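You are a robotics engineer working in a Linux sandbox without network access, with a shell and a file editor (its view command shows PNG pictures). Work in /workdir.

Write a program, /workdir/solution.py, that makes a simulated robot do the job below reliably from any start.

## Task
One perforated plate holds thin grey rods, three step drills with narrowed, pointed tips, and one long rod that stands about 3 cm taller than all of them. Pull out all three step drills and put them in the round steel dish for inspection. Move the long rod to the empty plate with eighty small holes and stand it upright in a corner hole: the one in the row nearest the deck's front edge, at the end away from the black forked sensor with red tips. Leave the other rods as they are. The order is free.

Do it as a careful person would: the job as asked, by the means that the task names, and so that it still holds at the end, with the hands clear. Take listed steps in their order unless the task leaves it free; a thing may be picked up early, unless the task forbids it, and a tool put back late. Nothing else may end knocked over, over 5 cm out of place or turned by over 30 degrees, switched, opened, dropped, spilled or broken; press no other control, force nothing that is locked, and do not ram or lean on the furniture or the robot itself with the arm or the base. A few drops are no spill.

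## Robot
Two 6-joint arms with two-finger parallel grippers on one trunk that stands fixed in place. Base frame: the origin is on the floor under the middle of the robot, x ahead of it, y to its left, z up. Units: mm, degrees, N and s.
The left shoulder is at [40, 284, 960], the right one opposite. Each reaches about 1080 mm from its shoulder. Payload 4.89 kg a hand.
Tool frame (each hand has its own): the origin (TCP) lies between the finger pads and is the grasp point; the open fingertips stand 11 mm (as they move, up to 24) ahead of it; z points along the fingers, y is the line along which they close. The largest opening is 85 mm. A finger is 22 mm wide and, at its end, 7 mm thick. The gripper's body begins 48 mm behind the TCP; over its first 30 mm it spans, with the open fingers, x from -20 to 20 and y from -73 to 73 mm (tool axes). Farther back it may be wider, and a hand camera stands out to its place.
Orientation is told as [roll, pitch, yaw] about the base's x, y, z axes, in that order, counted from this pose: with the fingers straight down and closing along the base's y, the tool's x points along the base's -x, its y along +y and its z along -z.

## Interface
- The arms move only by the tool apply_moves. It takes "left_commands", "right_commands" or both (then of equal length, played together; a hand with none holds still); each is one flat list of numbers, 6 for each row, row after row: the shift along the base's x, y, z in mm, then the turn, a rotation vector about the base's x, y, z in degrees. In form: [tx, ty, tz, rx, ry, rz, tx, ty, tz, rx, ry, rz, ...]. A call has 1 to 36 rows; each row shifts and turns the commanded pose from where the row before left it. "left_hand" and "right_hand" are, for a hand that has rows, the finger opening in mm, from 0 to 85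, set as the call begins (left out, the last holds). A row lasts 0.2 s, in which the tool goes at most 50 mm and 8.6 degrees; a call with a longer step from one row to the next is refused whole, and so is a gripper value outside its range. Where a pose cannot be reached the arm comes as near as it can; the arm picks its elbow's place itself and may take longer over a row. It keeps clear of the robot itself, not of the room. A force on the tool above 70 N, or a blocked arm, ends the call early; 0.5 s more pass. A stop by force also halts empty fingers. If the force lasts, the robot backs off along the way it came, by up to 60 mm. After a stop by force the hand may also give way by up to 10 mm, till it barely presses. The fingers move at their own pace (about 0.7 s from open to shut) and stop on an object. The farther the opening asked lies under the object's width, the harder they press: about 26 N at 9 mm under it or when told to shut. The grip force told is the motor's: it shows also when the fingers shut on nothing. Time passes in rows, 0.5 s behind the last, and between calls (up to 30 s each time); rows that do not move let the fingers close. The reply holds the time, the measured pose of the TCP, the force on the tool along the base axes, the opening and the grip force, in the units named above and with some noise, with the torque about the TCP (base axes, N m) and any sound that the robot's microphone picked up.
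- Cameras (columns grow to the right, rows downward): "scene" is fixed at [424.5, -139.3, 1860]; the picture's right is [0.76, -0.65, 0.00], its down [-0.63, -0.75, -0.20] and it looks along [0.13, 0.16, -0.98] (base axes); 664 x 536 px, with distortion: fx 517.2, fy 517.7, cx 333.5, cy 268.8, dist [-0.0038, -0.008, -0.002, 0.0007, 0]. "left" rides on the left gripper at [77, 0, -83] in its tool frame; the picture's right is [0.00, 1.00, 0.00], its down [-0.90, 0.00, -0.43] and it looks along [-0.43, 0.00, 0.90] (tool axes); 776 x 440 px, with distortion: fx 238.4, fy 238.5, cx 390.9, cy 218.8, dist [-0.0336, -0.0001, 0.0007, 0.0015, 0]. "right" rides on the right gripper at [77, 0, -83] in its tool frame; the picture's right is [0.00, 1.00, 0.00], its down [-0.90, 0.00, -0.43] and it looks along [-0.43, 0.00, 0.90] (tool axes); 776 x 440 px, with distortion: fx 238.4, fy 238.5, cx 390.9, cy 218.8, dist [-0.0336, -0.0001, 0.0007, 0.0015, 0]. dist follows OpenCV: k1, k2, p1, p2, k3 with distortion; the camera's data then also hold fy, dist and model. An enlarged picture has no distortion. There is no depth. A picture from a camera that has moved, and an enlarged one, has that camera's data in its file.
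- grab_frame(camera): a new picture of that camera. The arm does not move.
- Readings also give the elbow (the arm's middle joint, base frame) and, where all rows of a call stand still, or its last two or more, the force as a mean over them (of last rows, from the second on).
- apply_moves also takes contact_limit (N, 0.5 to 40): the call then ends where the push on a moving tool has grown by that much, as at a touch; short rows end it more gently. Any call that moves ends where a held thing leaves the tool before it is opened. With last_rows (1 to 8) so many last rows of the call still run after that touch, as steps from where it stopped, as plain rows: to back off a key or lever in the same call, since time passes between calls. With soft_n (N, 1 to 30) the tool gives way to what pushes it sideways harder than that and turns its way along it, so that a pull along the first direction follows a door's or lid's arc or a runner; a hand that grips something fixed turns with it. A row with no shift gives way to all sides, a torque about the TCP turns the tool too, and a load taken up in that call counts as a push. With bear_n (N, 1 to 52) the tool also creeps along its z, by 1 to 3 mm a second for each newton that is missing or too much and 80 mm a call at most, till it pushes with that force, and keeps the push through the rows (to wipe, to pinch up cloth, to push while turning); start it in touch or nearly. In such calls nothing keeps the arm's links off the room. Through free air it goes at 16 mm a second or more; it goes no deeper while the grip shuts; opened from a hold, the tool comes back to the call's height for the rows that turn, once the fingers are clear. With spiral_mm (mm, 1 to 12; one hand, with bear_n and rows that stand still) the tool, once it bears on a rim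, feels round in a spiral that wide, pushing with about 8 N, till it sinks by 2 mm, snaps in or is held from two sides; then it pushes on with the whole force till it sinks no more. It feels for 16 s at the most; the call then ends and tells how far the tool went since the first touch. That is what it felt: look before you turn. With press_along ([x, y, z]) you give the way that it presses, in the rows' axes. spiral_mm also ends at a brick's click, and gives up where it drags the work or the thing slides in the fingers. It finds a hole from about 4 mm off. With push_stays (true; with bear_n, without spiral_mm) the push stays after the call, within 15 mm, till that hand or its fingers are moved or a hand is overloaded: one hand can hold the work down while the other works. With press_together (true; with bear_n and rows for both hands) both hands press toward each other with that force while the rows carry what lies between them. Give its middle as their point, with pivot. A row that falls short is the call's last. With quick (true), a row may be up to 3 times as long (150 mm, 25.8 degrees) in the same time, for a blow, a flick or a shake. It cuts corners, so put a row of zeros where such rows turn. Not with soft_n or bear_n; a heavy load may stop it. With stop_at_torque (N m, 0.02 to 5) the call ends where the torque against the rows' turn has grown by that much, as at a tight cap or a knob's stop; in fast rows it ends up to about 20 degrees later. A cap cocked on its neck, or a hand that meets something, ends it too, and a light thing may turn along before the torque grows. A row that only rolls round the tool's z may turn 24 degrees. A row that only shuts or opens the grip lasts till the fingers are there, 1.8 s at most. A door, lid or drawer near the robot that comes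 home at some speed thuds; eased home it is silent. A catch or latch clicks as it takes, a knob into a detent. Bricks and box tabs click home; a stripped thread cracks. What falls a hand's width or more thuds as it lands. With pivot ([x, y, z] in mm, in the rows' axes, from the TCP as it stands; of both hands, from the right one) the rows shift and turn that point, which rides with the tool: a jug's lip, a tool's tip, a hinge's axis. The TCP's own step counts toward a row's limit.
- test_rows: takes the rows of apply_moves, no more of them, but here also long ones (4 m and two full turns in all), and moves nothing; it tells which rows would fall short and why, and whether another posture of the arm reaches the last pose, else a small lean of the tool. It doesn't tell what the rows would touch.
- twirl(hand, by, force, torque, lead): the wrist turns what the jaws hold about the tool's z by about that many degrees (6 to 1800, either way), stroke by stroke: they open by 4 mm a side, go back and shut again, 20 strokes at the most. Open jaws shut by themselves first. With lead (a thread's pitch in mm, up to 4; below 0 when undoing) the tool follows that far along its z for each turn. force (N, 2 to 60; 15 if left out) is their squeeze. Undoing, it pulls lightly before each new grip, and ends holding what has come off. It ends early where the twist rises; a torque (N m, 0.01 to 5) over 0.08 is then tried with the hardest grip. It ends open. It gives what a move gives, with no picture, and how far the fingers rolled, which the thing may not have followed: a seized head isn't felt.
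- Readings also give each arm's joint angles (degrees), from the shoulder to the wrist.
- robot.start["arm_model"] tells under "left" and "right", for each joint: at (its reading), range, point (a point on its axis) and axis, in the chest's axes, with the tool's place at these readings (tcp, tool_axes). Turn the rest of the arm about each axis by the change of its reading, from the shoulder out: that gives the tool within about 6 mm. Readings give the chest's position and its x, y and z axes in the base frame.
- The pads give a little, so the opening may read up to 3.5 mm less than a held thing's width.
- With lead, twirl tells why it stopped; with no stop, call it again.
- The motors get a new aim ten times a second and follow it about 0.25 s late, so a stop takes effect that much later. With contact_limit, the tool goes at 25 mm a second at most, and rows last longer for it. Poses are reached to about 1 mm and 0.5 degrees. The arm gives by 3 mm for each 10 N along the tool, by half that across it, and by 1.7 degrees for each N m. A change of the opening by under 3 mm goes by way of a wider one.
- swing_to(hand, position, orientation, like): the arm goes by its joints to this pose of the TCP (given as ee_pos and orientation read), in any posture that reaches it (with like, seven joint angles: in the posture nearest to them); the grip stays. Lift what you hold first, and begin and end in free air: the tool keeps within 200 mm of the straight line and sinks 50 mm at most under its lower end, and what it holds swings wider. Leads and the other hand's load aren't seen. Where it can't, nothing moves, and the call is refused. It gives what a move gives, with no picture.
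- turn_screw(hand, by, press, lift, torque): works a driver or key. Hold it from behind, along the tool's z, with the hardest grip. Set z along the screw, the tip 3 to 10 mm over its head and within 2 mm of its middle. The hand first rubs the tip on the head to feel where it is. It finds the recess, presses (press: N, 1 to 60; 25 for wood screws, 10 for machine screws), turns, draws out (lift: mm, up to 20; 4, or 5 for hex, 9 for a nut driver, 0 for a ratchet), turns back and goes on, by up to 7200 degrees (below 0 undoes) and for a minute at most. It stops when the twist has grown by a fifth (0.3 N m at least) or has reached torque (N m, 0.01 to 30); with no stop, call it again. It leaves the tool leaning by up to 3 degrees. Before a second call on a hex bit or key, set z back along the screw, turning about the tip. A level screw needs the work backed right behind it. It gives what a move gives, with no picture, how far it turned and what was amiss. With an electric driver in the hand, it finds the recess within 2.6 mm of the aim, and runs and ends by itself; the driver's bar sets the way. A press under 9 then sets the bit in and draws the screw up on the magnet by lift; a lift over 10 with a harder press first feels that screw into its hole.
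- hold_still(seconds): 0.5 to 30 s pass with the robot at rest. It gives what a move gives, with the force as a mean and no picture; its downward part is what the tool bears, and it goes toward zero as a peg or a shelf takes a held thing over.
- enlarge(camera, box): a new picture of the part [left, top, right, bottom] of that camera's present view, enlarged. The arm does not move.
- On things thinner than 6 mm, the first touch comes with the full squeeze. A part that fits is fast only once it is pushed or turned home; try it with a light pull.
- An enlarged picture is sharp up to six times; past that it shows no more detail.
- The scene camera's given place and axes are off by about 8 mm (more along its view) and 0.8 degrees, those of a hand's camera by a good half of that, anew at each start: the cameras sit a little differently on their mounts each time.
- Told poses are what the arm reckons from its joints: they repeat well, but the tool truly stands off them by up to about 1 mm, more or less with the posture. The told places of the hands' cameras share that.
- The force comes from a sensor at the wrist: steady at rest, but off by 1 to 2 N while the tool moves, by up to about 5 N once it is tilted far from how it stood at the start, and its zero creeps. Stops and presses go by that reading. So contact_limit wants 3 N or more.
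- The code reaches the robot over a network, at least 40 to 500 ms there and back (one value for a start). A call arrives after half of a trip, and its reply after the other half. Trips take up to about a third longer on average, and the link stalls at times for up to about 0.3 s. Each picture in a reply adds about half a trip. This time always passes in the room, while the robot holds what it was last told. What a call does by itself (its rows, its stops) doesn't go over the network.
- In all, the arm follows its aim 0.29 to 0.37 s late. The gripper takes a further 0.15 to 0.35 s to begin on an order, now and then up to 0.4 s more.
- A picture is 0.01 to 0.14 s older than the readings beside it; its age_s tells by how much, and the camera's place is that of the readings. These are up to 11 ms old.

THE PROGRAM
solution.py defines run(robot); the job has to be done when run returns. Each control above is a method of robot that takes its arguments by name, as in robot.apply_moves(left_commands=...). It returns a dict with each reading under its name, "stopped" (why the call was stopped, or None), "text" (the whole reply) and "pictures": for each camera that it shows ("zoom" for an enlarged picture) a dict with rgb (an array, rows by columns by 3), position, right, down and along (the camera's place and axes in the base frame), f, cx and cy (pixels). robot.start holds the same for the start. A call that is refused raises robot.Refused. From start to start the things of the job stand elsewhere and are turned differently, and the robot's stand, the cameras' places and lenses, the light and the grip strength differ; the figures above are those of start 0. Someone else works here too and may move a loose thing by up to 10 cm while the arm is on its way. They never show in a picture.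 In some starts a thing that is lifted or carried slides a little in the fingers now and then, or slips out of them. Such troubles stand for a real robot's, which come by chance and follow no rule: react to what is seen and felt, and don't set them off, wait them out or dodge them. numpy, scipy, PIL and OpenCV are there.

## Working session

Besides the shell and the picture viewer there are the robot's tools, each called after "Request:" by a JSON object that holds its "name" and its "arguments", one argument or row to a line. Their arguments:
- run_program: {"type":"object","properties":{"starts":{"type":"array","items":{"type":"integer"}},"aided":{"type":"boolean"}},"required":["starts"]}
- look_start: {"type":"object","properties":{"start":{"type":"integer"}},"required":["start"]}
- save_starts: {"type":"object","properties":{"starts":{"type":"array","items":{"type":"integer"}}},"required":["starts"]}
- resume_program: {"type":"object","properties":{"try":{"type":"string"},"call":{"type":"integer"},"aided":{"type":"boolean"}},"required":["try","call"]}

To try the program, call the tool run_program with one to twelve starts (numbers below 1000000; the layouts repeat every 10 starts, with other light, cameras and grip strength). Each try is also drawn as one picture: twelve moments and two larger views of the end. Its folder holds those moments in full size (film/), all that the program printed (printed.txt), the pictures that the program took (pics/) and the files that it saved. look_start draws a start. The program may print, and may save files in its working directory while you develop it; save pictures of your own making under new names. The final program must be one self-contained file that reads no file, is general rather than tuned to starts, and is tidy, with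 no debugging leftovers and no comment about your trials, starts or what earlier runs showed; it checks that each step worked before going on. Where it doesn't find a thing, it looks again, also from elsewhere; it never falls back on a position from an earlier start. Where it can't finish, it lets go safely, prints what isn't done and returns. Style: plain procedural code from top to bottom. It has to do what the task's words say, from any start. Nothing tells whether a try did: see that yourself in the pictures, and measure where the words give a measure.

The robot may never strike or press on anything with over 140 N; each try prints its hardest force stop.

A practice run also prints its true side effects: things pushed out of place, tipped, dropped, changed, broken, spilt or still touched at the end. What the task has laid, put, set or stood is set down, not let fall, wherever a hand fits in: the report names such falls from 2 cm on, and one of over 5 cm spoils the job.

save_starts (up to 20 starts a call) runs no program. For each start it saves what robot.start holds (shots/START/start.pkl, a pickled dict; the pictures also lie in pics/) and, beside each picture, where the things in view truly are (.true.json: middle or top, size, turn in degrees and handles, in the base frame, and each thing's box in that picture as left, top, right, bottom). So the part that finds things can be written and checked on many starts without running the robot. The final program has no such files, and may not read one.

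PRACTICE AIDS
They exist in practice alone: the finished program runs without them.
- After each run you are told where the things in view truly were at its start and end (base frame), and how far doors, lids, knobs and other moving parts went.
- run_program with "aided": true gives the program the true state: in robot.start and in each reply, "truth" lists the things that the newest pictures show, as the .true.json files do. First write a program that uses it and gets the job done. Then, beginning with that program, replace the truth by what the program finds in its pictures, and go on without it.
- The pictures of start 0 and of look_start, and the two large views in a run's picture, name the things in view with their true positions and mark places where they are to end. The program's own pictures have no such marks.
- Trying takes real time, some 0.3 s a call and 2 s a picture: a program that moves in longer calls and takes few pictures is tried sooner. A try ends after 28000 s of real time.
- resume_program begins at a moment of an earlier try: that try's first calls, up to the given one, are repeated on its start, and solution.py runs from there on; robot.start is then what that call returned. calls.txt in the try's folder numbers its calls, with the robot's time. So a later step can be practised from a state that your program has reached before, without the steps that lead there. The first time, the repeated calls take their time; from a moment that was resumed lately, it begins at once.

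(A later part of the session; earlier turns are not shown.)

View /tmp/m.png

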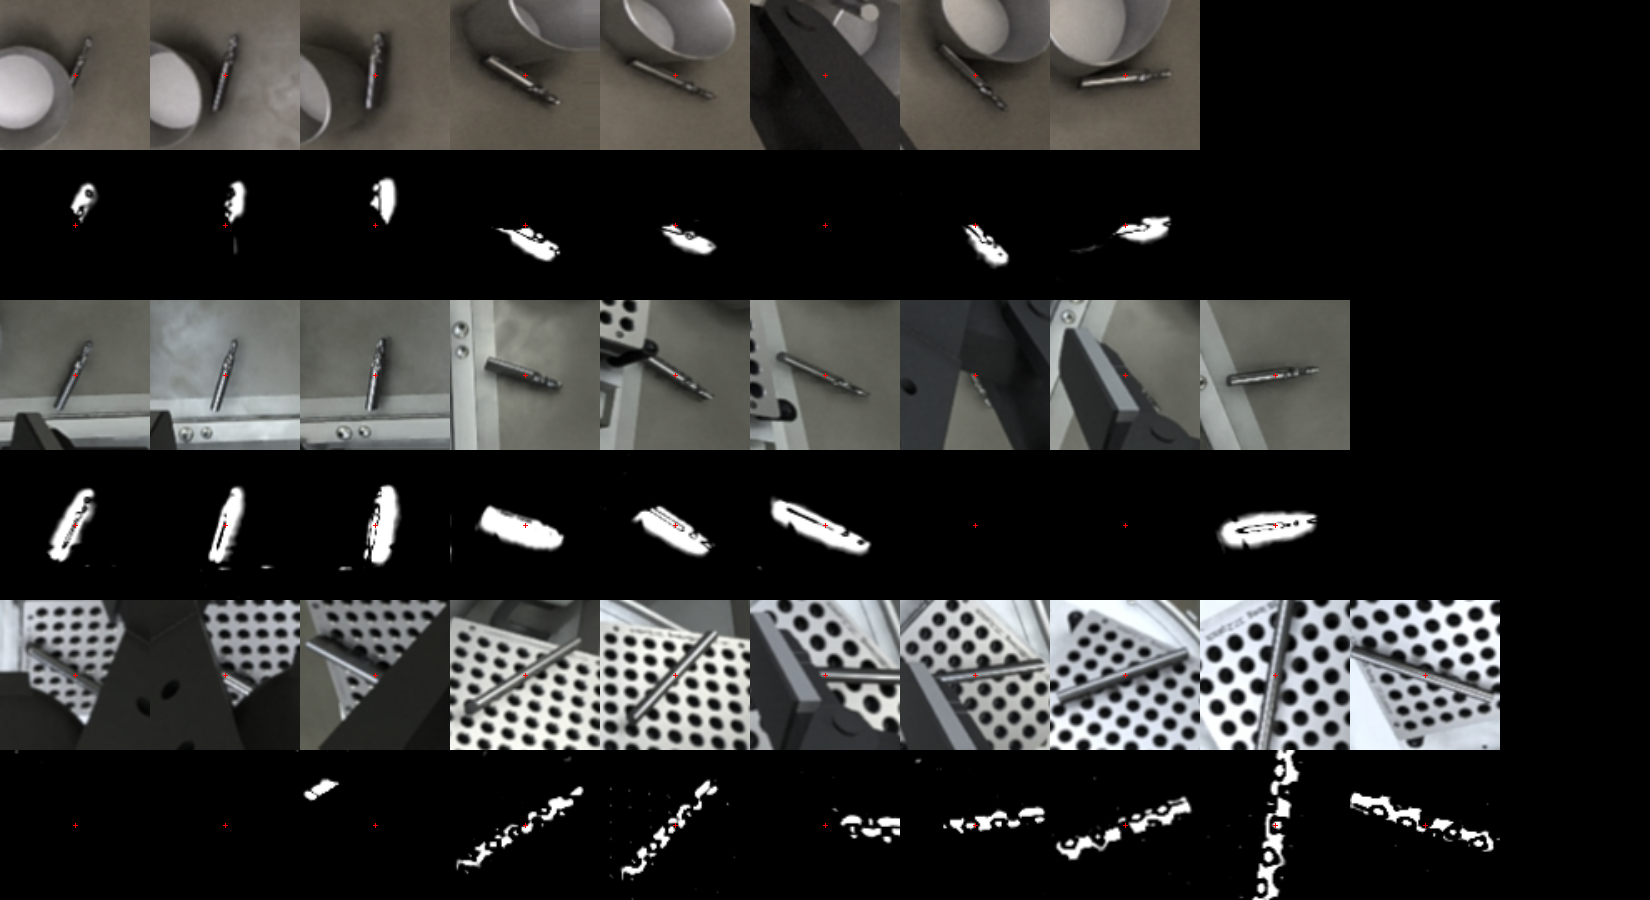

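```bash
cd /workdir/dev; wc -l main.py; sed -n 1,420p main.py
```

```text
996 main.py
"""Put the three step drills in the dish and stand the long rod in the empty plate's corner hole.

The left hand does the work with a slanting side grip. The right hand waits aside, and its camera
sees how each piece sits in the fingers. Both cameras are calibrated on the empty plate's holes.
A stance is [x, y, z, yaw, tilt] of a hand; a plate is [x, y, z, yaw] of the middle of its top.
Lengths are in mm and angles in degrees.
"""
from collections import Counter
from functools import lru_cache
from itertools import product
from types import SimpleNamespace

import cv2
import numpy as np
from scipy.optimize import least_squares, minimize
from scipy.spatial.transform import Rotation

UP = np.array([0.0, 0.0, 1.0])
CIRCLE = np.array([(np.cos(angle), np.sin(angle), 0.0) for angle in np.arange(32) * np.pi / 16])
DRILL, ROD, THIN = "step drill", "long rod", "thin rod"
LENGTH = {DRILL: 82.0, ROD: 118.0, THIN: 85.0}
RADIUS = 5.5
DRILL_COUNT = 3

PITCH = np.array([17.4, 17.2])
GRID = np.array([(row - 3.5, column - 4.5) for row in range(8) for column in range(10)])
HOLE_RADIUS, HOLE_DEPTH = 6.0, 25.0
RAIL_LEVEL, DECK_LEVEL = -28.0, -90.0  # from the plates' tops; the table is level with the deck
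DISH_RIM, DISH_FLOOR, DISH_HEIGHT = 50.5, 40.5, 41.0

# The machine round the empty plate, x along the rail: x, y, half length, half width, top.
FURNITURE = [
    (0, 0, 2000, 2000, DECK_LEVEL),  # deck and table
    (350, 0, 447, 108, RAIL_LEVEL),  # rail
    (350, 118, 465, 10, -40),  # beam beside the rail
    (-20, 130, 56, 15, -22), (-70, 165, 6, 28, -22), (30, 165, 6, 28, -22),  # forked sensor
    (-128, 30, 14, 100, -65),  # handle
    (-152, 300, 10, 430, -80),  # front edge of the deck
    (450, 0, 76, 96, 0), (680, 0, 80, 96, 75),  # further plates
    (-85, 87, 8, 8, -4), (88, -84, 8, 8, -4), (141, 85, 8, 8, -4), (366, 85, 8, 8, -4),  # stops
    (-115, -140, 30, 18, 62), (-25, -178, 60, 26, 62), (280, -222, 245, 24, 62),  # clear guard
]
# The way of a carried piece, over bare deck and round the sensor: x, y.
LANE = [(255, 185), (120, 190), (20, 255), (-150, 255)]

# Views of a plate as yaw, tilt and distance; views of the deck and the table as x, y, yaw and tilt.
NEAR_VIEWS = [(-195, -5, 260), (-115, 15, 260), (-60, 42, 280)]
FAR_VIEWS = [(-80, 45, 280), (-35, 45, 280), (-45, 27, 285)]
WIDE_VIEWS = [(-290, -160, -180, 10), (-290, 110, -180, 15), (-290, 380, -180, 15),
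              (-20, 230, -90, 25), (260, 230, -70, 35)]
# High stances of the left and the right hand for a first look round.
LOOKOUTS = [((700, 230, 1200, -180, 0), (360, -540, 1180, 250, -45)),
            ((620, -80, 1220, -180, 10), (360, -640, 1180, 250, -45)),
            ((560, 380, 1220, -90, 25), (360, -640, 1180, 250, -45))]

OPEN, AJAR, SHUT = 85.0, 24.0, 0.0
FINGERTIP, PAD_HALF_WIDTH = 24.0, 11.0
LONGEST_SLIDE = 50.0
MOST_STEPS = 40


class Trouble(Exception):
    """A step did not go as meant."""


# ---------------------------------------------------------------- geometry

def unit(vector):
    return vector / (np.linalg.norm(vector, axis=-1, keepdims=True) + 1e-9)


def turn(yaw):
    return Rotation.from_rotvec(UP * yaw, degrees=True).as_matrix()


def tool_axes(yaw, tilt):
    """Fingers lean by tilt toward yaw, on which side the camera is; they close level."""
    ahead = np.array([np.cos(np.radians(yaw)), np.sin(np.radians(yaw)), 0.0])
    sin, cos = np.sin(np.radians(tilt)), np.cos(np.radians(tilt))
    return np.array([ahead * cos + UP * sin, [ahead[1], -ahead[0], 0.0], ahead * sin - UP * cos]).T


def stance_with(tool_point, place, yaw, tilt):
    """The stance that brings a point of the tool frame to a place."""
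    return np.r_[place - tool_axes(yaw, tilt) @ tool_point, yaw, tilt]


def shifted(stance, shift):
    return stance + np.r_[shift, 0.0, 0.0]


def holes(plate, grid=GRID):
    return np.c_[grid * PITCH, np.zeros(len(grid))] @ turn(plate[3]).T + plate[:3]


def on_deck(job, x, y, z):
    return job.empty[:3] + job.deck_axes @ [x, y, z]


def upright_piece(kind, hole):
    middle = hole + UP * (LENGTH[kind] / 2 - HOLE_DEPTH)
    return SimpleNamespace(kind=kind, middle=middle, axis=-UP, hole=hole)


def foot_of(piece):
    return piece.middle + piece.axis * LENGTH[piece.kind] / 2


def spine_of(piece, count=15):
    half = LENGTH[piece.kind] / 2
    return piece.middle + np.linspace(-half, half, count)[:, None] * piece.axis


def slant_of(held):
    """The hand's tilt at which the held piece is upright."""
    return np.degrees(np.arctan2(-held.axis[0], held.axis[2]))


@lru_cache
def gripper_parts(gap):
    """Points of the hand's convex parts in the tool frame."""
    inner, back, wide = gap / 2, 13 * (gap / OPEN) ** 2, 66 + 9 * gap / OPEN
    # Each part lies between two cross sections: z, least x, most x, least y, most y.
    sections = [
        ((24 - back, -11, 11, inner, inner + 7), (-14 - back, -11, 11, inner, inner + 7)),
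        ((14 - back, -8, 8, inner + 7, inner + 13), (-20 - back, -11, 11, inner, inner + 15)),
        ((-18 - back, -15, 15, inner, inner + 30), (-56, -22, 22, 0, wide)),
        ((-56, -22, 22, 0, wide), (-90, -22, 22, 0, wide)),
        ((-78, -40, 40, 0, 36), (-150, -42, 42, 0, 36)),
        ((-150, -46, 46, 0, 22), (-295, -52, 52, 0, 24)),
        ((-150, -30, 30, 22, 42), (-295, -34, 34, 24, 47)),
        ((-72, -54, -30, 0, 22), (-125, -54, -30, 0, 22)),
        ((-70, 45, 110, 0, 22), (-125, 45, 115, 0, 22)),
    ]
    along, across, out = np.mgrid[0:1:9j, 0:1:7j, 0:1:5j].reshape(3, -1)
    parts = []
    for front, rear in sections:
        z, x0, x1, y0, y1 = np.outer(front, 1 - along) + np.outer(rear, along)
        points = np.c_[x0 + (x1 - x0) * across, y0 + (y1 - y0) * out, z]
        parts += [points, points * [1, -1, 1]]
    return parts


def obstacles(job, but=None):
    """Upright blocks in the deck's frame: x, y, half length, half width, top, rounding."""
    def block(top, half_length, half_width, rounding):
        x, y, z = (top - job.empty[:3]) @ job.deck_axes
        return x, y, half_length, half_width, z, rounding

    blocks = [(*fixed, 0) for fixed in FURNITURE]
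    blocks += [block(plate[:3], 76, 96, 0) for plate in (job.empty, job.full)]
    for piece in job.pieces + job.staying:
        if piece is not but and piece.hole is not None:
            blocks.append(block(spine_of(piece)[0], 0, 0, RADIUS))
        elif piece is not but:
            blocks += [block(point + RADIUS * UP, 0, 0, RADIUS) for point in spine_of(piece)]
    blocks += [block(point, 0, 0, 3) for point in job.dish + DISH_RIM * CIRCLE + DISH_HEIGHT * UP]
    return np.array(blocks, float)


def wrist_underside(job, stance):
    """The lowest points of the left wrist's housings; None if the stance is not in easy reach."""
    joints = np.array(job.robot.start["arm_model"]["left"]["point"]) + job.now["chest position"]
    sideways, hand, wrist = 134.0, 242.0, 100.0
    axes = tool_axes(*stance[3:])
    centre = stance[:3] - hand * axes[:, 2] - joints[0]
    out = np.hypot(*centre[:2])
    if out < 1.5 * sideways:
        return None
    bearing = np.arctan2(centre[1], centre[0]) + np.arcsin(sideways / out)
    normal = np.array([-np.sin(bearing), np.cos(bearing), 0.0])
    link = unit(np.cross(axes[:, 2], normal))
    forearm_end = centre - wrist * link + sideways * normal
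    roll = unwrapped(np.degrees(np.arctan2(-link @ axes[:, 1], -link @ axes[:, 0])),
                     stance[3] + 180 - np.degrees(bearing))
    if not 135 < np.linalg.norm(forearm_end) < 815 or abs(normal @ axes[:, 2]) > 0.955 or abs(roll) > 172:
        return None
    return joints[0] + forearm_end - np.outer([-50, 0, 60, 120, 180], normal) - 65 * UP


def in_reach(job, stance):
    return wrist_underside(job, stance) is not None


def clearance(job, stance, tool_points, blocks):
    """The room between the left hand and the blocks, up to 10 mm; room above a block counts threefold."""
    wrist = wrist_underside(job, stance)
    if wrist is None:
        return -np.inf
    points = np.r_[tool_points @ tool_axes(*stance[3:]).T + stance[:3], wrist]
    points = (points - job.empty[:3]) @ job.deck_axes
    least, most = points.min(0), points.max(0)
    apart = np.abs(blocks[:, :2] - np.clip(blocks[:, :2], least[:2], most[:2])) - blocks[:, 2:4]
    room = 10.0
    for x, y, half_length, half_width, top, rounding in blocks[(apart.max(1) < 16) & (blocks[:, 4] + 4 > least[2])]:
        low = points[points[:, 2] < top + 4]
        if len(low):
            off = np.abs(low[:, :2] - [x, y]) - [half_length, half_width]
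            beside = np.hypot(*np.maximum(off, 0).T) + np.minimum(off.max(1), 0) - rounding
            room = min(room, np.maximum(beside, 3 * (low[:, 2] - top)).min())
    return room


def unwrapped(angle, near):
    return near + (angle - near + 180) % 360 - 180


# ---------------------------------------------------------------- moving

def pose_of(readings, hand="left"):
    lean = Rotation.from_euler("xyz", readings[hand + "_orientation"], degrees=True)
    return np.array(readings[hand + "_ee_pos"]), lean.as_matrix() * [-1, 1, -1]


def stance_of(job, hand="left"):
    place, axes = pose_of(job.now, hand)
    joints = job.now[hand + "_joint angles"]
    wound = (joints[6] - joints[0] - 180) * (1 if hand == "left" else -1)
    yaw = unwrapped(np.degrees(np.arctan2(axes[0, 1], -axes[1, 1])), wound)
    return np.r_[place, yaw, np.degrees(np.arctan2(axes[2, 0], -axes[2, 2]))]


def steps_along(stances, step):
    steps = []
    for start, end in zip(stances, stances[1:]):
        change = np.subtract(end, start)
        count = int(np.ceil(max(np.linalg.norm(change[:3]) / step, np.linalg.norm(change[3:]) / 7.5)))
        steps += [start + change * (i + 1) / count for i in range(count)]
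    return steps + [np.array(stances[-1], float)]


def play(job, hand, rows, **options):
    """Run rows; tells why they stopped, and raises if a held piece has gone."""
    reply = job.robot.apply_moves(**{hand + "_commands": np.ravel(rows).tolist()}, **options)
    job.now.update(reply)
    if job.held and job.now["left_finger_gap"] < 3:
        kind, job.held = job.held.kind, None
        raise Trouble(f"the {kind} slipped out of the fingers")
    return reply["stopped"]


def move(job, stances, hand="left", step=45.0, gap=None, touch=None):
    """Go through the stances. With touch (N), stop at a contact and tell whether there was one."""
    options = {} if gap is None else {hand + "_hand": gap}
    if touch:
        options["contact_limit"] = touch
    steps = steps_along([stance_of(job, hand), *stances], step)
    for _ in range(len(steps) // 36 + 3):
        place, axes = pose_of(job.now, hand)
        rows = []
        for stance in steps[:36]:
            spin = Rotation.from_matrix(tool_axes(*stance[3:]) @ axes.T).as_rotvec(degrees=True)
            spin *= 8.5 / max(8.5, np.linalg.norm(spin))
            shift = (stance[:3] - place) * 49 / max(49, np.linalg.norm(stance[:3] - place))
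            rows.append(np.r_[shift, spin])
            place, axes = place + shift, Rotation.from_rotvec(spin, degrees=True).as_matrix() @ axes
        stopped = play(job, hand, rows, **options)
        if stopped and "left the tool" in stopped:
            reached = np.linalg.norm(np.array(steps[:36]) - stance_of(job, hand), axis=1).argmin()
            steps = steps[reached:]
        elif stopped and touch:
            return True
        elif stopped:
            raise Trouble(stopped)
        elif len(steps) > 36:
            steps = steps[36:]
        else:
            break
    if np.linalg.norm(stance_of(job, hand) - stances[-1]) > 12:
        raise Trouble(f"the {hand} hand fell short of its aim")
    return False


def set_fingers(job, gap):
    play(job, "left", np.zeros((4, 6)), left_hand=gap)
    return job.now["left_finger_gap"]


def rise(job, height, step=20.0):
    move(job, [shifted(stance_of(job), height * UP)], step=step)


def travel(job, goal, via=(), gap=None):
    """Take the left hand to a stance by the lowest way that is clear, even if its load has slid."""
    here, blocks = stance_of(job), obstacles(job)
    points = np.concatenate(gripper_parts(max(job.now["left_finger_gap"], gap or 0)))[::2]
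    if job.held:
        points = np.r_[points, spine_of(job.held), spine_of(job.held) + LONGEST_SLIDE * job.held.axis]
    roomy = on_deck(job, -60, 240, 60)
    detours = [[np.r_[spot, here[3:]], np.r_[spot, goal[3:]]] for spot in (here[:3], goal[:3], roomy)]
    for middle, level in product((via, (), *detours), job.empty[2] + np.r_[-100, -30:220:20]):
        way = [shifted(stance, max(level - stance[2], 0) * UP) for stance in (here, *middle, goal)]
        if all(clearance(job, shifted(stance, -8 * UP), points, blocks) > 8 for stance in steps_along(way, 12)):
            move(job, [*way, goal], gap=gap)
            return
    raise Trouble("there is no clear way for the hand")


# ---------------------------------------------------------------- pictures

def project(picture, points, mount=None):
    """Pixels of points; mount is the camera's shift and turn from its told place."""
    mount = picture.mount if mount is None else mount
    seen = (points - picture.position) @ picture.axes - mount[:3]
    seen = seen @ Rotation.from_rotvec(mount[3:], degrees=True).as_matrix()
    return picture.centre + picture.f * seen[..., :2] / np.maximum(seen[..., 2:], 1.0)


def sample(image, pixels, outside=np.nan):
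    return cv2.remap(image, np.clip(pixels, -9, 9999).astype(np.float32), None, cv2.INTER_LINEAR,
                     borderMode=cv2.BORDER_CONSTANT, borderValue=(outside,) * 3)


def as_picture(data, mount):
    rgb = data["rgb"].astype(np.float32)
    return SimpleNamespace(rgb=rgb, grey=rgb.mean(2), position=np.array(data["position"]), mount=mount,
                           axes=np.c_[data["right"], data["down"], data["along"]], f=data["f"],
                           centre=np.array([data["cx"], data["cy"]]))


def in_tool_frame(picture, place, axes):
    return SimpleNamespace(**{**vars(picture), "position": (picture.position - place) @ axes,
                              "axes": axes.T @ picture.axes})


def hand_camera(job, hand):
    picture = as_picture(job.robot.start["pictures"][hand], job.mounts[hand])
    return in_tool_frame(picture, *pose_of(job.robot.start, hand))


def look(job, camera, target=None, radius=None):
    """An undistorted picture: the whole view, or what lies within radius of a target."""
    size = np.array(job.robot.start["pictures"][camera]["rgb"].shape[1::-1])
    box = np.r_[0, 0, size] if camera == "scene" else np.r_[0.07 * size[0], 0, 0.93 * size[0], size[1]]
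    if target is not None:
        place, axes = pose_of(job.now, camera)
        ball = target + radius * unit(np.array(list(product((-1, 0, 1), repeat=3))))
        pixels = project(hand_camera(job, camera), (ball - place) @ axes)
        corner = np.clip(pixels.min(0), 0, size - 40)
        box = np.r_[corner, np.clip(pixels.max(0), corner + 40, size)]
    job.now.update(job.robot.enlarge(camera=camera, box=[int(edge) for edge in box]))
    return as_picture(job.now["pictures"]["zoom"], job.mounts[camera])


def view_stance(job, target, yaw, tilt, distance, hand="left"):
    """The stance that has a target in view a little above the picture's middle."""
    camera = hand_camera(job, hand)
    return stance_with(camera.position + distance * camera.axes @ [0, -0.14, 0.99], target, yaw, tilt)


def level_sheet(middle, half, step):
    ticks = np.arange(-round(half / step), round(half / step) + 1) * step
    x, y = np.meshgrid(ticks, ticks)
    return np.stack([x, y, 0 * x], -1) + middle


def ring_map(picture, sheet, radius, any_edge=False):
    """For each point of a sheet, how well a round edge runs about it: 1 if darker inside."""
    step = sheet[0, 1, 0] - sheet[0, 0, 0]
    flat = cv2.GaussianBlur(sample(picture.grey, project(picture, sheet)), (0, 0), 0.8)
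    slope = np.gradient(flat, axis=1) + 1j * np.gradient(flat, axis=0)
    slope = np.nan_to_num(slope * (np.abs(slope) + 0.02 * (flat + 30)) ** -1)
    reach = int(radius / step + 3)
    y, x = np.mgrid[-reach:reach + 1, -reach:reach + 1]
    weight = np.exp(-(np.hypot(x, y) - radius / step) ** 2)
    power = 2 if any_edge else 1
    ring = weight / weight.sum() * np.exp(1j * power * np.arctan2(y, x))
    return sum(cv2.filter2D(part(slope ** power).astype(np.float32), -1, part(ring).copy(),
                            borderType=cv2.BORDER_CONSTANT) for part in (np.real, np.imag))


# ---------------------------------------------------------------- plates, sensor and dish

def match_grid(rings, sheet, yaws, scales=(1.0,)):
    """The best place for eighty holes on a ring map: score, plate and the holes' places."""
    step = sheet[0, 1, 0] - sheet[0, 0, 0]
    lenient = 0.3 * rings + 0.7 * cv2.dilate(rings, np.ones((2 * round(1.5 / step) + 1,) * 2, np.uint8))
    reach = int(112 / step)
    matches = []
    for yaw, scale in product(yaws, scales):
        spots = holes(np.array([0, 0, 0, yaw])) * scale
        columns, rows, _ = (np.round(spots / step).astype(int) + reach).T
        comb = np.zeros((2 * reach + 1,) * 2, np.float32)
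        comb[rows, columns] = 1 / len(GRID)
        scores = cv2.filter2D(lenient, -1, comb, borderType=cv2.BORDER_CONSTANT)
        _, score, _, (column, row) = cv2.minMaxLoc(scores)
        matches.append((score, np.r_[sheet[row, column], yaw], spots + sheet[row, column]))
    return max(matches, key=lambda match: match[0])


def spot_plate(pictures, near, within, levels=(0,), apart=0):
    """The rough place of the plate whose holes show best, at least apart from near."""
    matches = []
    for picture, level in product(pictures, levels):
        sheet = level_sheet(near + level * UP, within, 1.5)
        rings = ring_map(picture, sheet, HOLE_RADIUS) * (np.linalg.norm(sheet - near, axis=2) >= apart)
        matches.append(match_grid(rings, sheet, range(-44, 45, 2)))
    score, plate, _ = max(matches, key=lambda match: match[0])
    if score < 0.45:
        raise Trouble("a plate with eighty holes was not found")
    return plate


def ring_peaks(rings, sheet, spots, within):
    """The place and the score of the best ring near each spot."""
    step = sheet[0, 1, 0] - sheet[0, 0, 0]
    reach = round(within / step)
    cells = np.round((spots[:, :2] - sheet[0, 0, :2]) / step).astype(int)
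    places, scores = [], []
    for column, row in np.clip(cells, reach, len(sheet) - reach - 1):
        window = np.s_[row - reach:row + reach + 1, column - reach:column + reach + 1]
        scores.append(rings[window].max())
        weight = np.maximum(rings[window] - scores[-1] + 0.15, 0) ** 2
        places.append((sheet[window] * weight[..., None]).sum((0, 1)) / weight.sum())
    return np.array(places), np.array(scores)


def sight_holes(picture, plate):
    """The picture, which holes of a roughly known plate it shows well, and their pixels."""
    sheet = level_sheet(plate[:3], 150, 1.0)
```

```bash
cd /workdir/dev; sed -n 420,900p main.py
```

```text
    sheet = level_sheet(plate[:3], 150, 1.0)
    rings = ring_map(picture, sheet, HOLE_RADIUS)
    spots = match_grid(rings, sheet, plate[3] + np.arange(-3, 4, 1.5), np.arange(0.92, 1.09, 0.02))[2]
    places, scores = ring_peaks(rings, sheet, spots, 5)
    if np.median(scores) < 0.45:
        raise Trouble("a plate's holes do not show")
    good = scores > 0.8 * np.median(scores)
    pixels = project(picture, places[good])
    fit = least_squares(lambda mount: (project(picture, holes(plate)[good], mount) - pixels).ravel(),
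                        picture.mount, loss="soft_l1")
    aligned = SimpleNamespace(**{**vars(picture), "mount": fit.x})
    sheet = level_sheet(plate[:3], 115, 0.5)
    places, scores = ring_peaks(ring_map(aligned, sheet, HOLE_RADIUS), sheet, holes(plate), 2)
    good = scores > 0.9 * np.median(scores)
    return picture, good, project(aligned, places[good])


def adjust(sightings, plate, free_mount=False, free_plate=True):
    """Fit the plate, the camera's mount (changed in place) or both to the holes sighted."""
    mount = sightings[0][0].mount
    values = np.r_[mount, plate]
    free = np.repeat([free_mount, free_plate], [6, 4])

    def misses(guess):
        values[free] = guess
        return np.concatenate([values[:6] * [0.1, 0.1, 0.1, 1, 1, 1]] + [
            (project(picture, holes(values[6:])[good], values[:6]) - pixels).ravel()
            for picture, good, pixels in sightings])

    fit = least_squares(misses, values[free], loss="soft_l1", x_scale="jac")
    if np.std(misses(fit.x)) > 2:
        raise Trouble("the views of a plate do not agree")
    mount[:] = values[:6]
    return values[6:]


def hole_marks(picture, plate):
    """For each hole: how whole its rim shows, how light the space above it is, and how well a
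    flat top shows at the height of a thin rod and of the long rod."""
    spots = holes(plate)
    grey = cv2.GaussianBlur(picture.grey, (0, 0), 0.7)
    grey /= np.nanmedian(sample(grey, project(picture, holes(plate, GRID + 0.5)[None])))

    def shades(offsets):
        return sample(grey, project(picture, spots[:, None] + offsets), 0.0)

    def flat_top(offset):
        core, edge, around = (shades(radius * CIRCLE + offset) for radius in (2, 4.7, 6.3))
        shade = np.c_[core, edge].mean(1, keepdims=True)
        even = (np.maximum(abs(core - shade), abs(edge - shade)) < 0.08 * shade) & (shade > 0.5)
        return (even & (abs(around - edge) > 0.08 * shade)).mean(1)

    sheet = level_sheet(plate[:3], 115, 0.5)
    rim = ring_peaks(ring_map(picture, sheet, HOLE_RADIUS), sheet, spots, 1.5)[1]
    across = unit(np.cross(spots - picture.position, UP))[:, None]
    column = [shades(np.outer(np.arange(4, 50), UP) + side * across) for side in np.linspace(-2.5, 2.5, 5)]
    marks = [rim / np.median(rim), np.percentile(np.median(column, 0), 85, axis=1)]
    for kind, lean in ((THIN, 2), (ROD, 4)):
        leans = product(np.arange(-lean, lean + 0.1, 0.5), repeat=2)
        marks.append(np.max([flat_top([x, y, LENGTH[kind] - HOLE_DEPTH]) for x, y in leans], 0))
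    return marks


def standing_pieces(pictures, plate):
    """What stands in a plate, from several views of it. Drills are dark and have no flat top."""
    rim, column, thin_top, long_top = np.stack([hole_marks(picture, plate) for picture in pictures], 1)
    taken = rim.max(0) < 0.93
    tallness = taken * long_top.mean(0)
    pieces = []
    for index in np.flatnonzero(taken):
        if tallness[index] > 0.45 and index == tallness.argmax():
            kind = ROD
        elif column[:, index].max() < 0.58 and np.median(thin_top[:, index]) < 0.45:
            kind = DRILL
        else:
            kind = THIN
        pieces.append(upright_piece(kind, holes(plate)[index]))
    return pieces


def sensor_side(job, pictures):
    """Toward which end of the empty plate the sensor's red tips lie: 1, -1 or 0 if not seen."""
    sheet = level_sheet(job.empty[:3] + RAIL_LEVEL * UP, 230, 1.5)
    along = (sheet - job.empty[:3]) @ turn(job.empty[3])[:, 1]
    votes = 0
    for picture in pictures:
        red, green, blue = np.moveaxis(sample(picture.rgb, project(picture, sheet), 0.0), -1, 0)
        votes += np.sign(along[(red > 1.6 * np.maximum(green, blue) + 10) & (abs(along) > 100)]).sum()
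    return np.sign(votes) if abs(votes) > 20 else 0


def spot_dish(pictures, near, within):
    """The middle of the dish's foot, by its rim and its light floor; None if it does not show."""
    sheet = level_sheet(near, within + 60, 1.0 if within < 200 else 1.5)
    scores = np.max([ring_map(picture, sheet + DISH_HEIGHT * UP, DISH_RIM, any_edge=True)
                     - ring_map(picture, sheet + 2 * UP, DISH_FLOOR) for picture in pictures], 0)
    _, score, _, (column, row) = cv2.minMaxLoc(scores)
    return sheet[row, column].copy() if score > 0.6 else None


def dish_cover(picture, dish):
    """The share of the dish's floor that drills hide from above."""
    sheet = level_sheet(dish + 2 * UP, 33, 0.5)
    floor = sample(picture.grey, project(picture, sheet), 0.0)[np.linalg.norm(sheet - dish, axis=2) < 33]
    return np.mean(floor < 0.55 * np.percentile(floor, 90))


# ---------------------------------------------------------------- pieces out of their holes

def unlike(first, second):
    """How clearly two colour images differ at each point, from 0 to 1."""
    share = np.abs(first - second).max(-1) / ((first + second).mean(-1) / 2 + 25)
    return np.clip((share - 0.06) / 0.12, 0, 1)


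def hidden_by(picture, bodies):
    """An image that is 1 where convex bodies, given by their points, lie in a picture."""
    mask = np.zeros_like(picture.grey)
    for body in bodies:
        body = body[(body - picture.position) @ picture.axes[:, 2] > 20]
        if len(body):
            cv2.fillConvexPoly(mask, cv2.convexHull(project(picture, body).astype(np.int32)), 1)
    return cv2.dilate(mask, np.ones((7, 7), np.uint8))


def exposed_like(rgb, other):
    """A colour image with the brightness of another one of the same view."""
    return rgb * np.median((other + 5) / (rgb + 5), axis=(0, 1))


def best_bar(signs, sheet, length, angles, surround, allowed=1.0):
    """Score, middle and axis of the bar that covers most signs on a sheet; surround weighs those round it."""
    across, down = sheet[0, 1] - sheet[0, 0], sheet[1, 0] - sheet[0, 0]
    x, y, _ = np.moveaxis(level_sheet(0, length / 2 + 16, np.linalg.norm(across)), -1, 0)
    bars = []
    for cos, sin in zip(np.cos(np.radians(angles)), np.sin(np.radians(angles))):
        outside = np.maximum(abs(x * cos + y * sin) - length / 2, abs(y * cos - x * sin) - RADIUS)
        inner, whole = (np.clip((margin - outside) / 3 + 0.5, 0, 1) for margin in (0, 6))
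        pattern = (inner + surround * (whole - inner)) / inner.sum()
        scores = cv2.filter2D(signs.astype(np.float32), -1, pattern, borderType=cv2.BORDER_CONSTANT)
        _, score, _, (column, row) = cv2.minMaxLoc(scores * allowed)
        bars.append((score, sheet[row, column].copy(), unit(across * cos + down * sin)))
    return max(bars, key=lambda bar: bar[0])


def fit_held(first, second, held):
    """The piece between the pads, as what has moved with the hand between two side views."""
    sheet = level_sheet(np.array([0.0, 30.0, 0.0]), 140, 0.7)[..., [0, 2, 1]]
    pixels = [project(picture, sheet) for picture in (first, second)]
    (before, behind_after), (behind_before, after) = (
        [cv2.GaussianBlur(sample(rgb, place, 0.0), (0, 0), 1.5) for place in pixels]
        for rgb in (exposed_like(first.rgb, second.rgb), second.rgb))
    moved = np.minimum(unlike(before, behind_before), unlike(after, behind_after))
    stayed = unlike(before, np.clip(before, cv2.erode(after, None), cv2.dilate(after, None)))
    signs = moved * (1 - stayed) - 0.2 * stayed - 0.2
    signs[sample(hidden_by(first, gripper_parts(2 * RADIUS)), pixels[0], 1.0) > 0] = 0
    length = LENGTH[held.kind]
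    near_pads = np.linalg.norm(sheet - 10 * UP, axis=2) < length / 2 + 15
    score, middle, axis = best_bar(signs, sheet, length, 90 + slant_of(held) + np.arange(-80, 81), 0, near_pads)
    if score < 0.05 or np.linalg.norm(np.cross(middle - 10 * UP, axis)) > 22:
        raise Trouble(f"the {held.kind} does not show between the fingers")
    return SimpleNamespace(kind=held.kind, middle=middle, axis=axis)


def changes(job, station, picture):
    """Where a picture differs from the station's first one, but for the hand and known things."""
    rows, columns = np.indices(picture.grey.shape)
    rays = np.dstack([(np.dstack([columns, rows]) - picture.centre) / picture.f, np.ones_like(rows)])
    pixels = project(station.first, picture.position + 300 * rays @ picture.axes.T, np.zeros(6))
    old = sample(station.first.rgb, np.clip(pixels, 0, [columns.max(), rows.max()]), 0.0)
    old, new = (cv2.GaussianBlur(rgb, (0, 0), 1) for rgb in (exposed_like(old, picture.rgb), picture.rgb))
    nearest = np.clip(new, cv2.erode(old, None), cv2.dilate(old, None))
    place, axes = pose_of(job.now)
    bodies = [part @ axes.T + place for part in gripper_parts(OPEN)[:8]]
    cylinders = [(piece.hole, RADIUS + 2, LENGTH[piece.kind] - HOLE_DEPTH) for piece in job.once_standing]
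    cylinders += [(dish, DISH_RIM + 2, DISH_HEIGHT) for dish in (job.first_dish, job.dish)]
    bodies += [foot + np.r_[radius * CIRCLE, radius * CIRCLE + height * UP] for foot, radius, height in cylinders]
    return unlike(new, nearest) * (1 - hidden_by(picture, bodies))


def fit_fallen(job, views, kind):
    """The fallen piece that explains the changes in several views best, and its score."""
    length = LENGTH[kind]
    views = [(picture, cv2.GaussianBlur(changed, (0, 0), 1.5)) for picture, changed in views]

    def piece_at(x, y, heading, z, pitch):
        axis = turn(heading) @ [np.cos(np.radians(pitch)), 0, np.sin(np.radians(pitch))]
        return SimpleNamespace(kind=kind, middle=np.array([x, y, z]), axis=axis, hole=None)

    def misfit(free, *fixed):
        piece = piece_at(*free, *fixed)
        along, aside = np.meshgrid(np.arange(-length / 2 - 11, length / 2 + 12, 2), [-10, -8, -4, -2, 0, 2, 4, 8, 10])
        inner = (abs(along) < length / 2) & (abs(aside) < RADIUS)
        total = 0.0
        for picture, changed in views:
            across = unit(np.cross(piece.axis, piece.middle - picture.position))
            points = piece.middle + along[..., None] * piece.axis + aside[..., None] * across
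            total += np.sum(sample(changed, project(picture, points), 0.0) * (1.7 * inner - 0.7))
        return -total / inner.sum()

    def refined(free, fixed):
        corners = free + np.r_[np.zeros((1, len(free))), 5 * np.eye(len(free))]
        fit = minimize(misfit, free, fixed, "Nelder-Mead", options={"initial_simplex": corners, "xatol": 0.2, "fatol": 0.01})
        return -fit.fun * (1.0 if fixed else 0.9), piece_at(*fit.x, *fixed)

    fits = []
    for level in (DECK_LEVEL, DECK_LEVEL + 20, RAIL_LEVEL - 20, RAIL_LEVEL, RAIL_LEVEL / 2, 0, 25):
        sheet = level_sheet(on_deck(job, 0, 100, level + RADIUS), 560, 2.0)
        signs = sum(sample(changed, project(picture, sheet), 0.0) for picture, changed in views)
        _, (x, y, z), axis = best_bar(signs, sheet, length, range(0, 180, 6), -0.7)
        heading = np.degrees(np.arctan2(axis[1], axis[0]))
        fits += [refined([x, y, heading, z, pitch], ()) for pitch in (-25, 0, 25)]
        if level in (DECK_LEVEL, RAIL_LEVEL, 0):
            fits.append(refined([x, y, heading], (z, 0)))
    return max(fits, key=lambda fit: fit[0])


# ---------------------------------------------------------------- looking round

def visit(job, station):
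    """Go to a station; the first time, keep its whole view to tell later what has changed."""
    move(job, [station.stance], gap=OPEN)
    if station.first is None:
        station.first = look(job, "left")


def stations_for(job, views):
    stances = [view_stance(job, *view) for view in views]
    return [SimpleNamespace(stance=stance, first=None) for stance in stances if in_reach(job, stance)]


def plate_pictures(job, stations, plate):
    if len(stations) < 2:
        raise Trouble("a plate is out of reach")
    pictures = []
    for station in stations:
        visit(job, station)
        pictures.append(look(job, "left", plate[:3] + 20 * UP, 135))
    return pictures


def read_full_plate(job):
    """Find anew where the plate with the rods is; tells what stands in it."""
    pictures = plate_pictures(job, job.far, job.full)
    job.full = adjust([sight_holes(picture, job.full) for picture in pictures], job.full)
    return standing_pieces(pictures, job.full)


def read_empty_plate(job):
    """Find anew where the empty plate is; tells what stands in it."""
    pictures = plate_pictures(job, job.near, job.empty)
    sightings = []
    for picture in pictures:
        sightings.append(sight_holes(picture, job.empty))
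        job.empty = adjust(sightings, job.empty, free_mount=not job.once_standing)
    return standing_pieces(pictures, job.empty)


def goal_hole(job):
    return holes(job.empty, GRID[:1] * [1, job.sensor_side])[0]


def survey(job, left_lookout, right_lookout):
    """Find the plates, the sensor, the dish and the pieces, and calibrate the hands' cameras."""
    job.mounts = {camera: np.zeros(6) for camera in ("left", "right", "scene")}
    move(job, [right_lookout], "right")
    move(job, [left_lookout], gap=OPEN)
    overviews = [look(job, "left"), look(job, "scene")]
    ahead = job.now["chest position"] + np.array([750.0, 0.0, -70.0])
    job.empty = spot_plate(overviews, ahead, 450, levels=(-40, -20, 0, 20, 40))
    job.deck_axes = turn(job.empty[3])
    move(job, [np.r_[on_deck(job, -320, -540, 270), right_lookout[3:]]], "right")

    job.near = stations_for(job, [(job.empty[:3], *view) for view in NEAR_VIEWS])
    if len(read_empty_plate(job)) > 3:
        raise Trouble("the empty plate was not found")
    right_view = look(job, "right", job.empty[:3], 130)
    adjust([sight_holes(right_view, job.empty)], job.empty, free_mount=True, free_plate=False)
    job.sensor_side = sensor_side(job, [station.first for station in job.near])
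    if not job.sensor_side:
        raise Trouble("the forked sensor was not found")

    job.wide = stations_for(job, [(on_deck(job, x, y, DECK_LEVEL), yaw, tilt, 360) for x, y, yaw, tilt in WIDE_VIEWS])
    for station in job.wide:
        visit(job, station)
    overviews += [station.first for station in job.wide]
    job.dish = job.first_dish = spot_dish(overviews, on_deck(job, -250, 100, DECK_LEVEL), 480)
    if job.dish is None:
        raise Trouble("the dish was not found")

    job.full = spot_plate(overviews + [job.near[-1].first], job.empty[:3], 400, apart=125)
    job.deck_axes = turn((job.empty[3] + job.full[3]) / 2)
    job.far = stations_for(job, [(job.full[:3] + 20 * UP, *view) for view in FAR_VIEWS])
    standing = read_full_plate(job)
    job.deck_axes = turn((job.empty[3] + job.full[3]) / 2)
    job.staying = [piece for piece in standing if piece.kind == THIN]
    job.pieces = [piece for piece in standing if piece.kind != THIN]
    if sorted(piece.kind for piece in job.pieces) != sorted(job.to_do):
        raise Trouble("three step drills and one long rod were not made out")
    job.once_standing = list(job.pieces)


def missing(job):
    return Counter(job.to_do) - Counter(piece.kind for piece in job.pieces)


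def check_empty_plate(job):
    """Tick off the long rod if it stands in its hole; any other piece there is to be picked again."""
    for piece in read_empty_plate(job):
        job.once_standing.append(piece)
        if piece.kind == ROD and ROD in job.to_do and np.linalg.norm(piece.hole - goal_hole(job)) < 5:
            job.to_do.remove(ROD)
            job.staying.append(piece)
        elif piece.kind in missing(job):
            job.pieces.append(piece)


def find_dish(job):
    """Look for the dish where it last was; tells whether the left camera saw it still there."""
    for camera, within in (("left", 140), ("right", 140), ("scene", 480)):
        dish = spot_dish([look(job, camera)], job.dish, within)
        if dish is not None:
            moved, job.dish = np.linalg.norm(dish - job.dish), dish
            return camera == "left" and moved < 10
    raise Trouble("the dish was not found")


def check_dish(job):
    """Look into the dish from above, and tick off a drill if it holds one more than before."""
    for _ in range(3):
        travel(job, view_stance(job, job.dish, -180, 15, 250), gap=OPEN)
        if find_dish(job):
            break
    cover = dish_cover(look(job, "left", job.dish, 70), job.dish)
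    if DRILL in missing(job) and cover > job.cover + 0.04:
        job.to_do.remove(DRILL)
    job.cover = cover


def search(job):
    """Look for pieces that are not accounted for: in the holes, in the dish, then all round."""
    job.pieces = []
    for piece in read_full_plate(job):
        if piece.kind in missing(job):
            job.pieces.append(piece)
            job.once_standing.append(piece)
    if missing(job):
        check_empty_plate(job)
    if missing(job):
        check_dish(job)
    if not missing(job):
        return
    back_off(job)
    views = []
    for station in job.wide + job.far + job.near[::-1]:
        visit(job, station)
        picture = look(job, "left")
        views.append((picture, changes(job, station, picture)))
    for kind in sorted(missing(job).elements(), key=LENGTH.get, reverse=True):
        score, piece = fit_fallen(job, views, kind)
        if score > 0.5:
            job.pieces.append(piece)
            body = np.concatenate([spine_of(piece) + 8 * way for way in np.r_[np.eye(3), -np.eye(3)]])
            views = [(picture, changed * (1 - hidden_by(picture, [body]))) for picture, changed in views]


# ---------------------------------------------------------------- handling

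def back_off(job):
    rise(job, max(job.empty[2] + 150 - stance_of(job)[2], 0))


def grips(piece):
    """Ways to take a piece; deep grips near its middle that suit its later use have most merit."""
    if abs(piece.axis[2]) > 0.97:
        turns, tilts, alongs = [(yaw, 0) for yaw in range(-180, 1, 3)], range(50, 71, 5), (8, 12)
    else:
        heading = np.degrees(np.arctan2(piece.axis[1], piece.axis[0]))
        turns = product(heading + np.arange(-360, 181, 180), (0, -15, 15, -30, 30))
        tilts, alongs = range(-45, 56, 5), (0, -10, 10, -20, 20, -30, 30)
    # The bite is how far the fingertips reach past the piece's axis.
    bites = (18 if piece.kind == ROD else 14, 11.5, 9.5, 7, 4.5)
    for (yaw, skew), tilt, along, bite in product(turns, tilts, alongs, bites):
        axis = piece.axis @ tool_axes(yaw, tilt)
        sense = -np.sign(axis[0])
        if abs(axis[0]) > 0.55:
            line = UP * (FINGERTIP - (bite - PAD_HALF_WIDTH * abs(axis[2])) / abs(axis[0]))
            line = line + np.linspace(-PAD_HALF_WIDTH, PAD_HALF_WIDTH, 23)[:, None] * axis / axis[0]
            pinch = line[line[:, 2] < FINGERTIP].mean(0)
            held = SimpleNamespace(kind=piece.kind, middle=pinch + along * sense * axis, axis=sense * axis)
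            stance = stance_with(pinch, piece.middle - along * sense * piece.axis, yaw + skew, tilt)
            merit = 3 * np.sqrt(bite) - 0.1 * abs(along) - 0.1 * abs(skew) - 0.03 * abs(yaw + 60) * (tilt > 45)
            merit -= 0.03 * abs(slant_of(held) - (65 if piece.kind == ROD else 90))
            merit -= 5 * (piece.kind == ROD and (slant_of(held) > 76 or along < -10))
            yield SimpleNamespace(piece=piece, stance=stance, gap=AJAR + abs(skew) / 2, held=held, merit=merit)


def plan_grip(job):
    """The best of all grips that leave room for the hand, with open and with shut fingers; or None."""
    blocks = {id(piece): obstacles(job, but=piece) for piece in job.pieces}
    shut_fingers = np.concatenate(gripper_parts(2 * RADIUS)[:4])
    best, best_merit = None, -np.inf
    for grip in sorted((grip for piece in job.pieces for grip in grips(piece)), key=lambda grip: -grip.merit):
        if grip.merit + 4.5 < best_merit:
            break
        room = 2.5 + clearance(job, grip.stance, shut_fingers, blocks[id(grip.piece)])
        if room > 1.5 and in_reach(job, shifted(grip.stance, [1, 0, 120])):
            room = min(room, clearance(job, grip.stance, np.concatenate(gripper_parts(grip.gap)), blocks[id(grip.piece)]))
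            strained = not all(in_reach(job, grip.stance + spare) for spare in ([8, 0, 125, 0, 0], [0, 0, 0, 8, 0], [0, 0, 0, -8, -5]))
            merit = grip.merit + min(room, 4) + 0.05 * room - 2 * strained
            if room > 1.5 and merit > best_merit:
                best, best_merit = grip, merit
    return best


def pick(job):
    """Take up the piece that is easiest to get at."""
    grip = plan_grip(job)
    if grip is None:
        job.staying += job.pieces
        job.pieces = []
        raise Trouble("the fingers cannot get at what is left")
    piece, stance, gap = grip.piece, grip.stance, grip.gap
    travel(job, shifted(stance, 110 * UP), gap=gap)
    job.pieces = [other for other in job.pieces if other is not piece]
    job.searched = False
    if move(job, [stance if piece.hole is not None else shifted(stance, -4 * UP)], step=4, touch=5):
        if stance_of(job)[2] > stance[2] + 4:
            raise Trouble(f"the hand met something on its way to the {piece.kind}")
        rise(job, 1)
    if not 5.5 < set_fingers(job, SHUT) < 13:
        set_fingers(job, gap)
        raise Trouble(f"the fingers did not shut on the {piece.kind}")
    job.held = grip.held
    if move(job, [shifted(stance_of(job), 35 * UP)], step=5, touch=15):
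        release(job)
        raise Trouble(f"the {piece.kind} is stuck")
    rise(job, 70)


def release(job):
    job.held = None
    set_fingers(job, 20)
    rise(job, 100)


def measure_held(job):
    """See from the side how the piece sits in the fingers."""
    here = stance_of(job)
    aside = tool_axes(*here[3:]) @ np.cross(job.held.axis, [0, 1, 0])
    pictures = []
    for stance in (shifted(here, 25 * aside), here):
        move(job, [stance])
        pictures.append(in_tool_frame(look(job, "right", here[:3], 140), *pose_of(job.now)))
    job.held = fit_held(*pictures, job.held)


def level_stance(job, place):
    """The stance that has the held piece about level, its middle over a place and its lowest point as high."""
    tilt = np.clip(slant_of(job.held) - 90, -25, 25)
    round_dish = [job.dish + [x, y, 20] for x, y in product((-30, 30), (-120, 0, 120))]
    yaw = max((-180, -25, -40, -55), key=lambda yaw: sum(in_reach(job, np.r_[spot, yaw, tilt]) for spot in round_dish))
    dip = abs(tool_axes(yaw, tilt)[2] @ job.held.axis) * LENGTH[job.held.kind] / 2 + RADIUS
    return stance_with(job.held.middle, place + dip * UP, yaw, tilt)


def seat_stance(job):
    """A clear stance that has the held rod at the bottom of the goal hole, or None."""
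    points, blocks = np.concatenate(gripper_parts(AJAR)), obstacles(job)
    for yaw in (-35, -50, -65, -90, -135, -180):
        seat = stance_with(foot_of(job.held), goal_hole(job) - HOLE_DEPTH * UP, yaw, slant_of(job.held))
        if clearance(job, seat, points, blocks) > 8:
            return seat
    return None


def put_in_dish(job):
    """Carry the held drill over the bare deck to the dish, and lower it until it touches down."""
    here = stance_of(job)
    lane = [on_deck(job, x, y, 0) for x, y in LANE if x < (here[:3] - job.empty[:3]) @ job.deck_axes[:, 0] + 60]
    side = 1 if (lane[-1] if lane else here)[1] > job.dish[1] else -1
```

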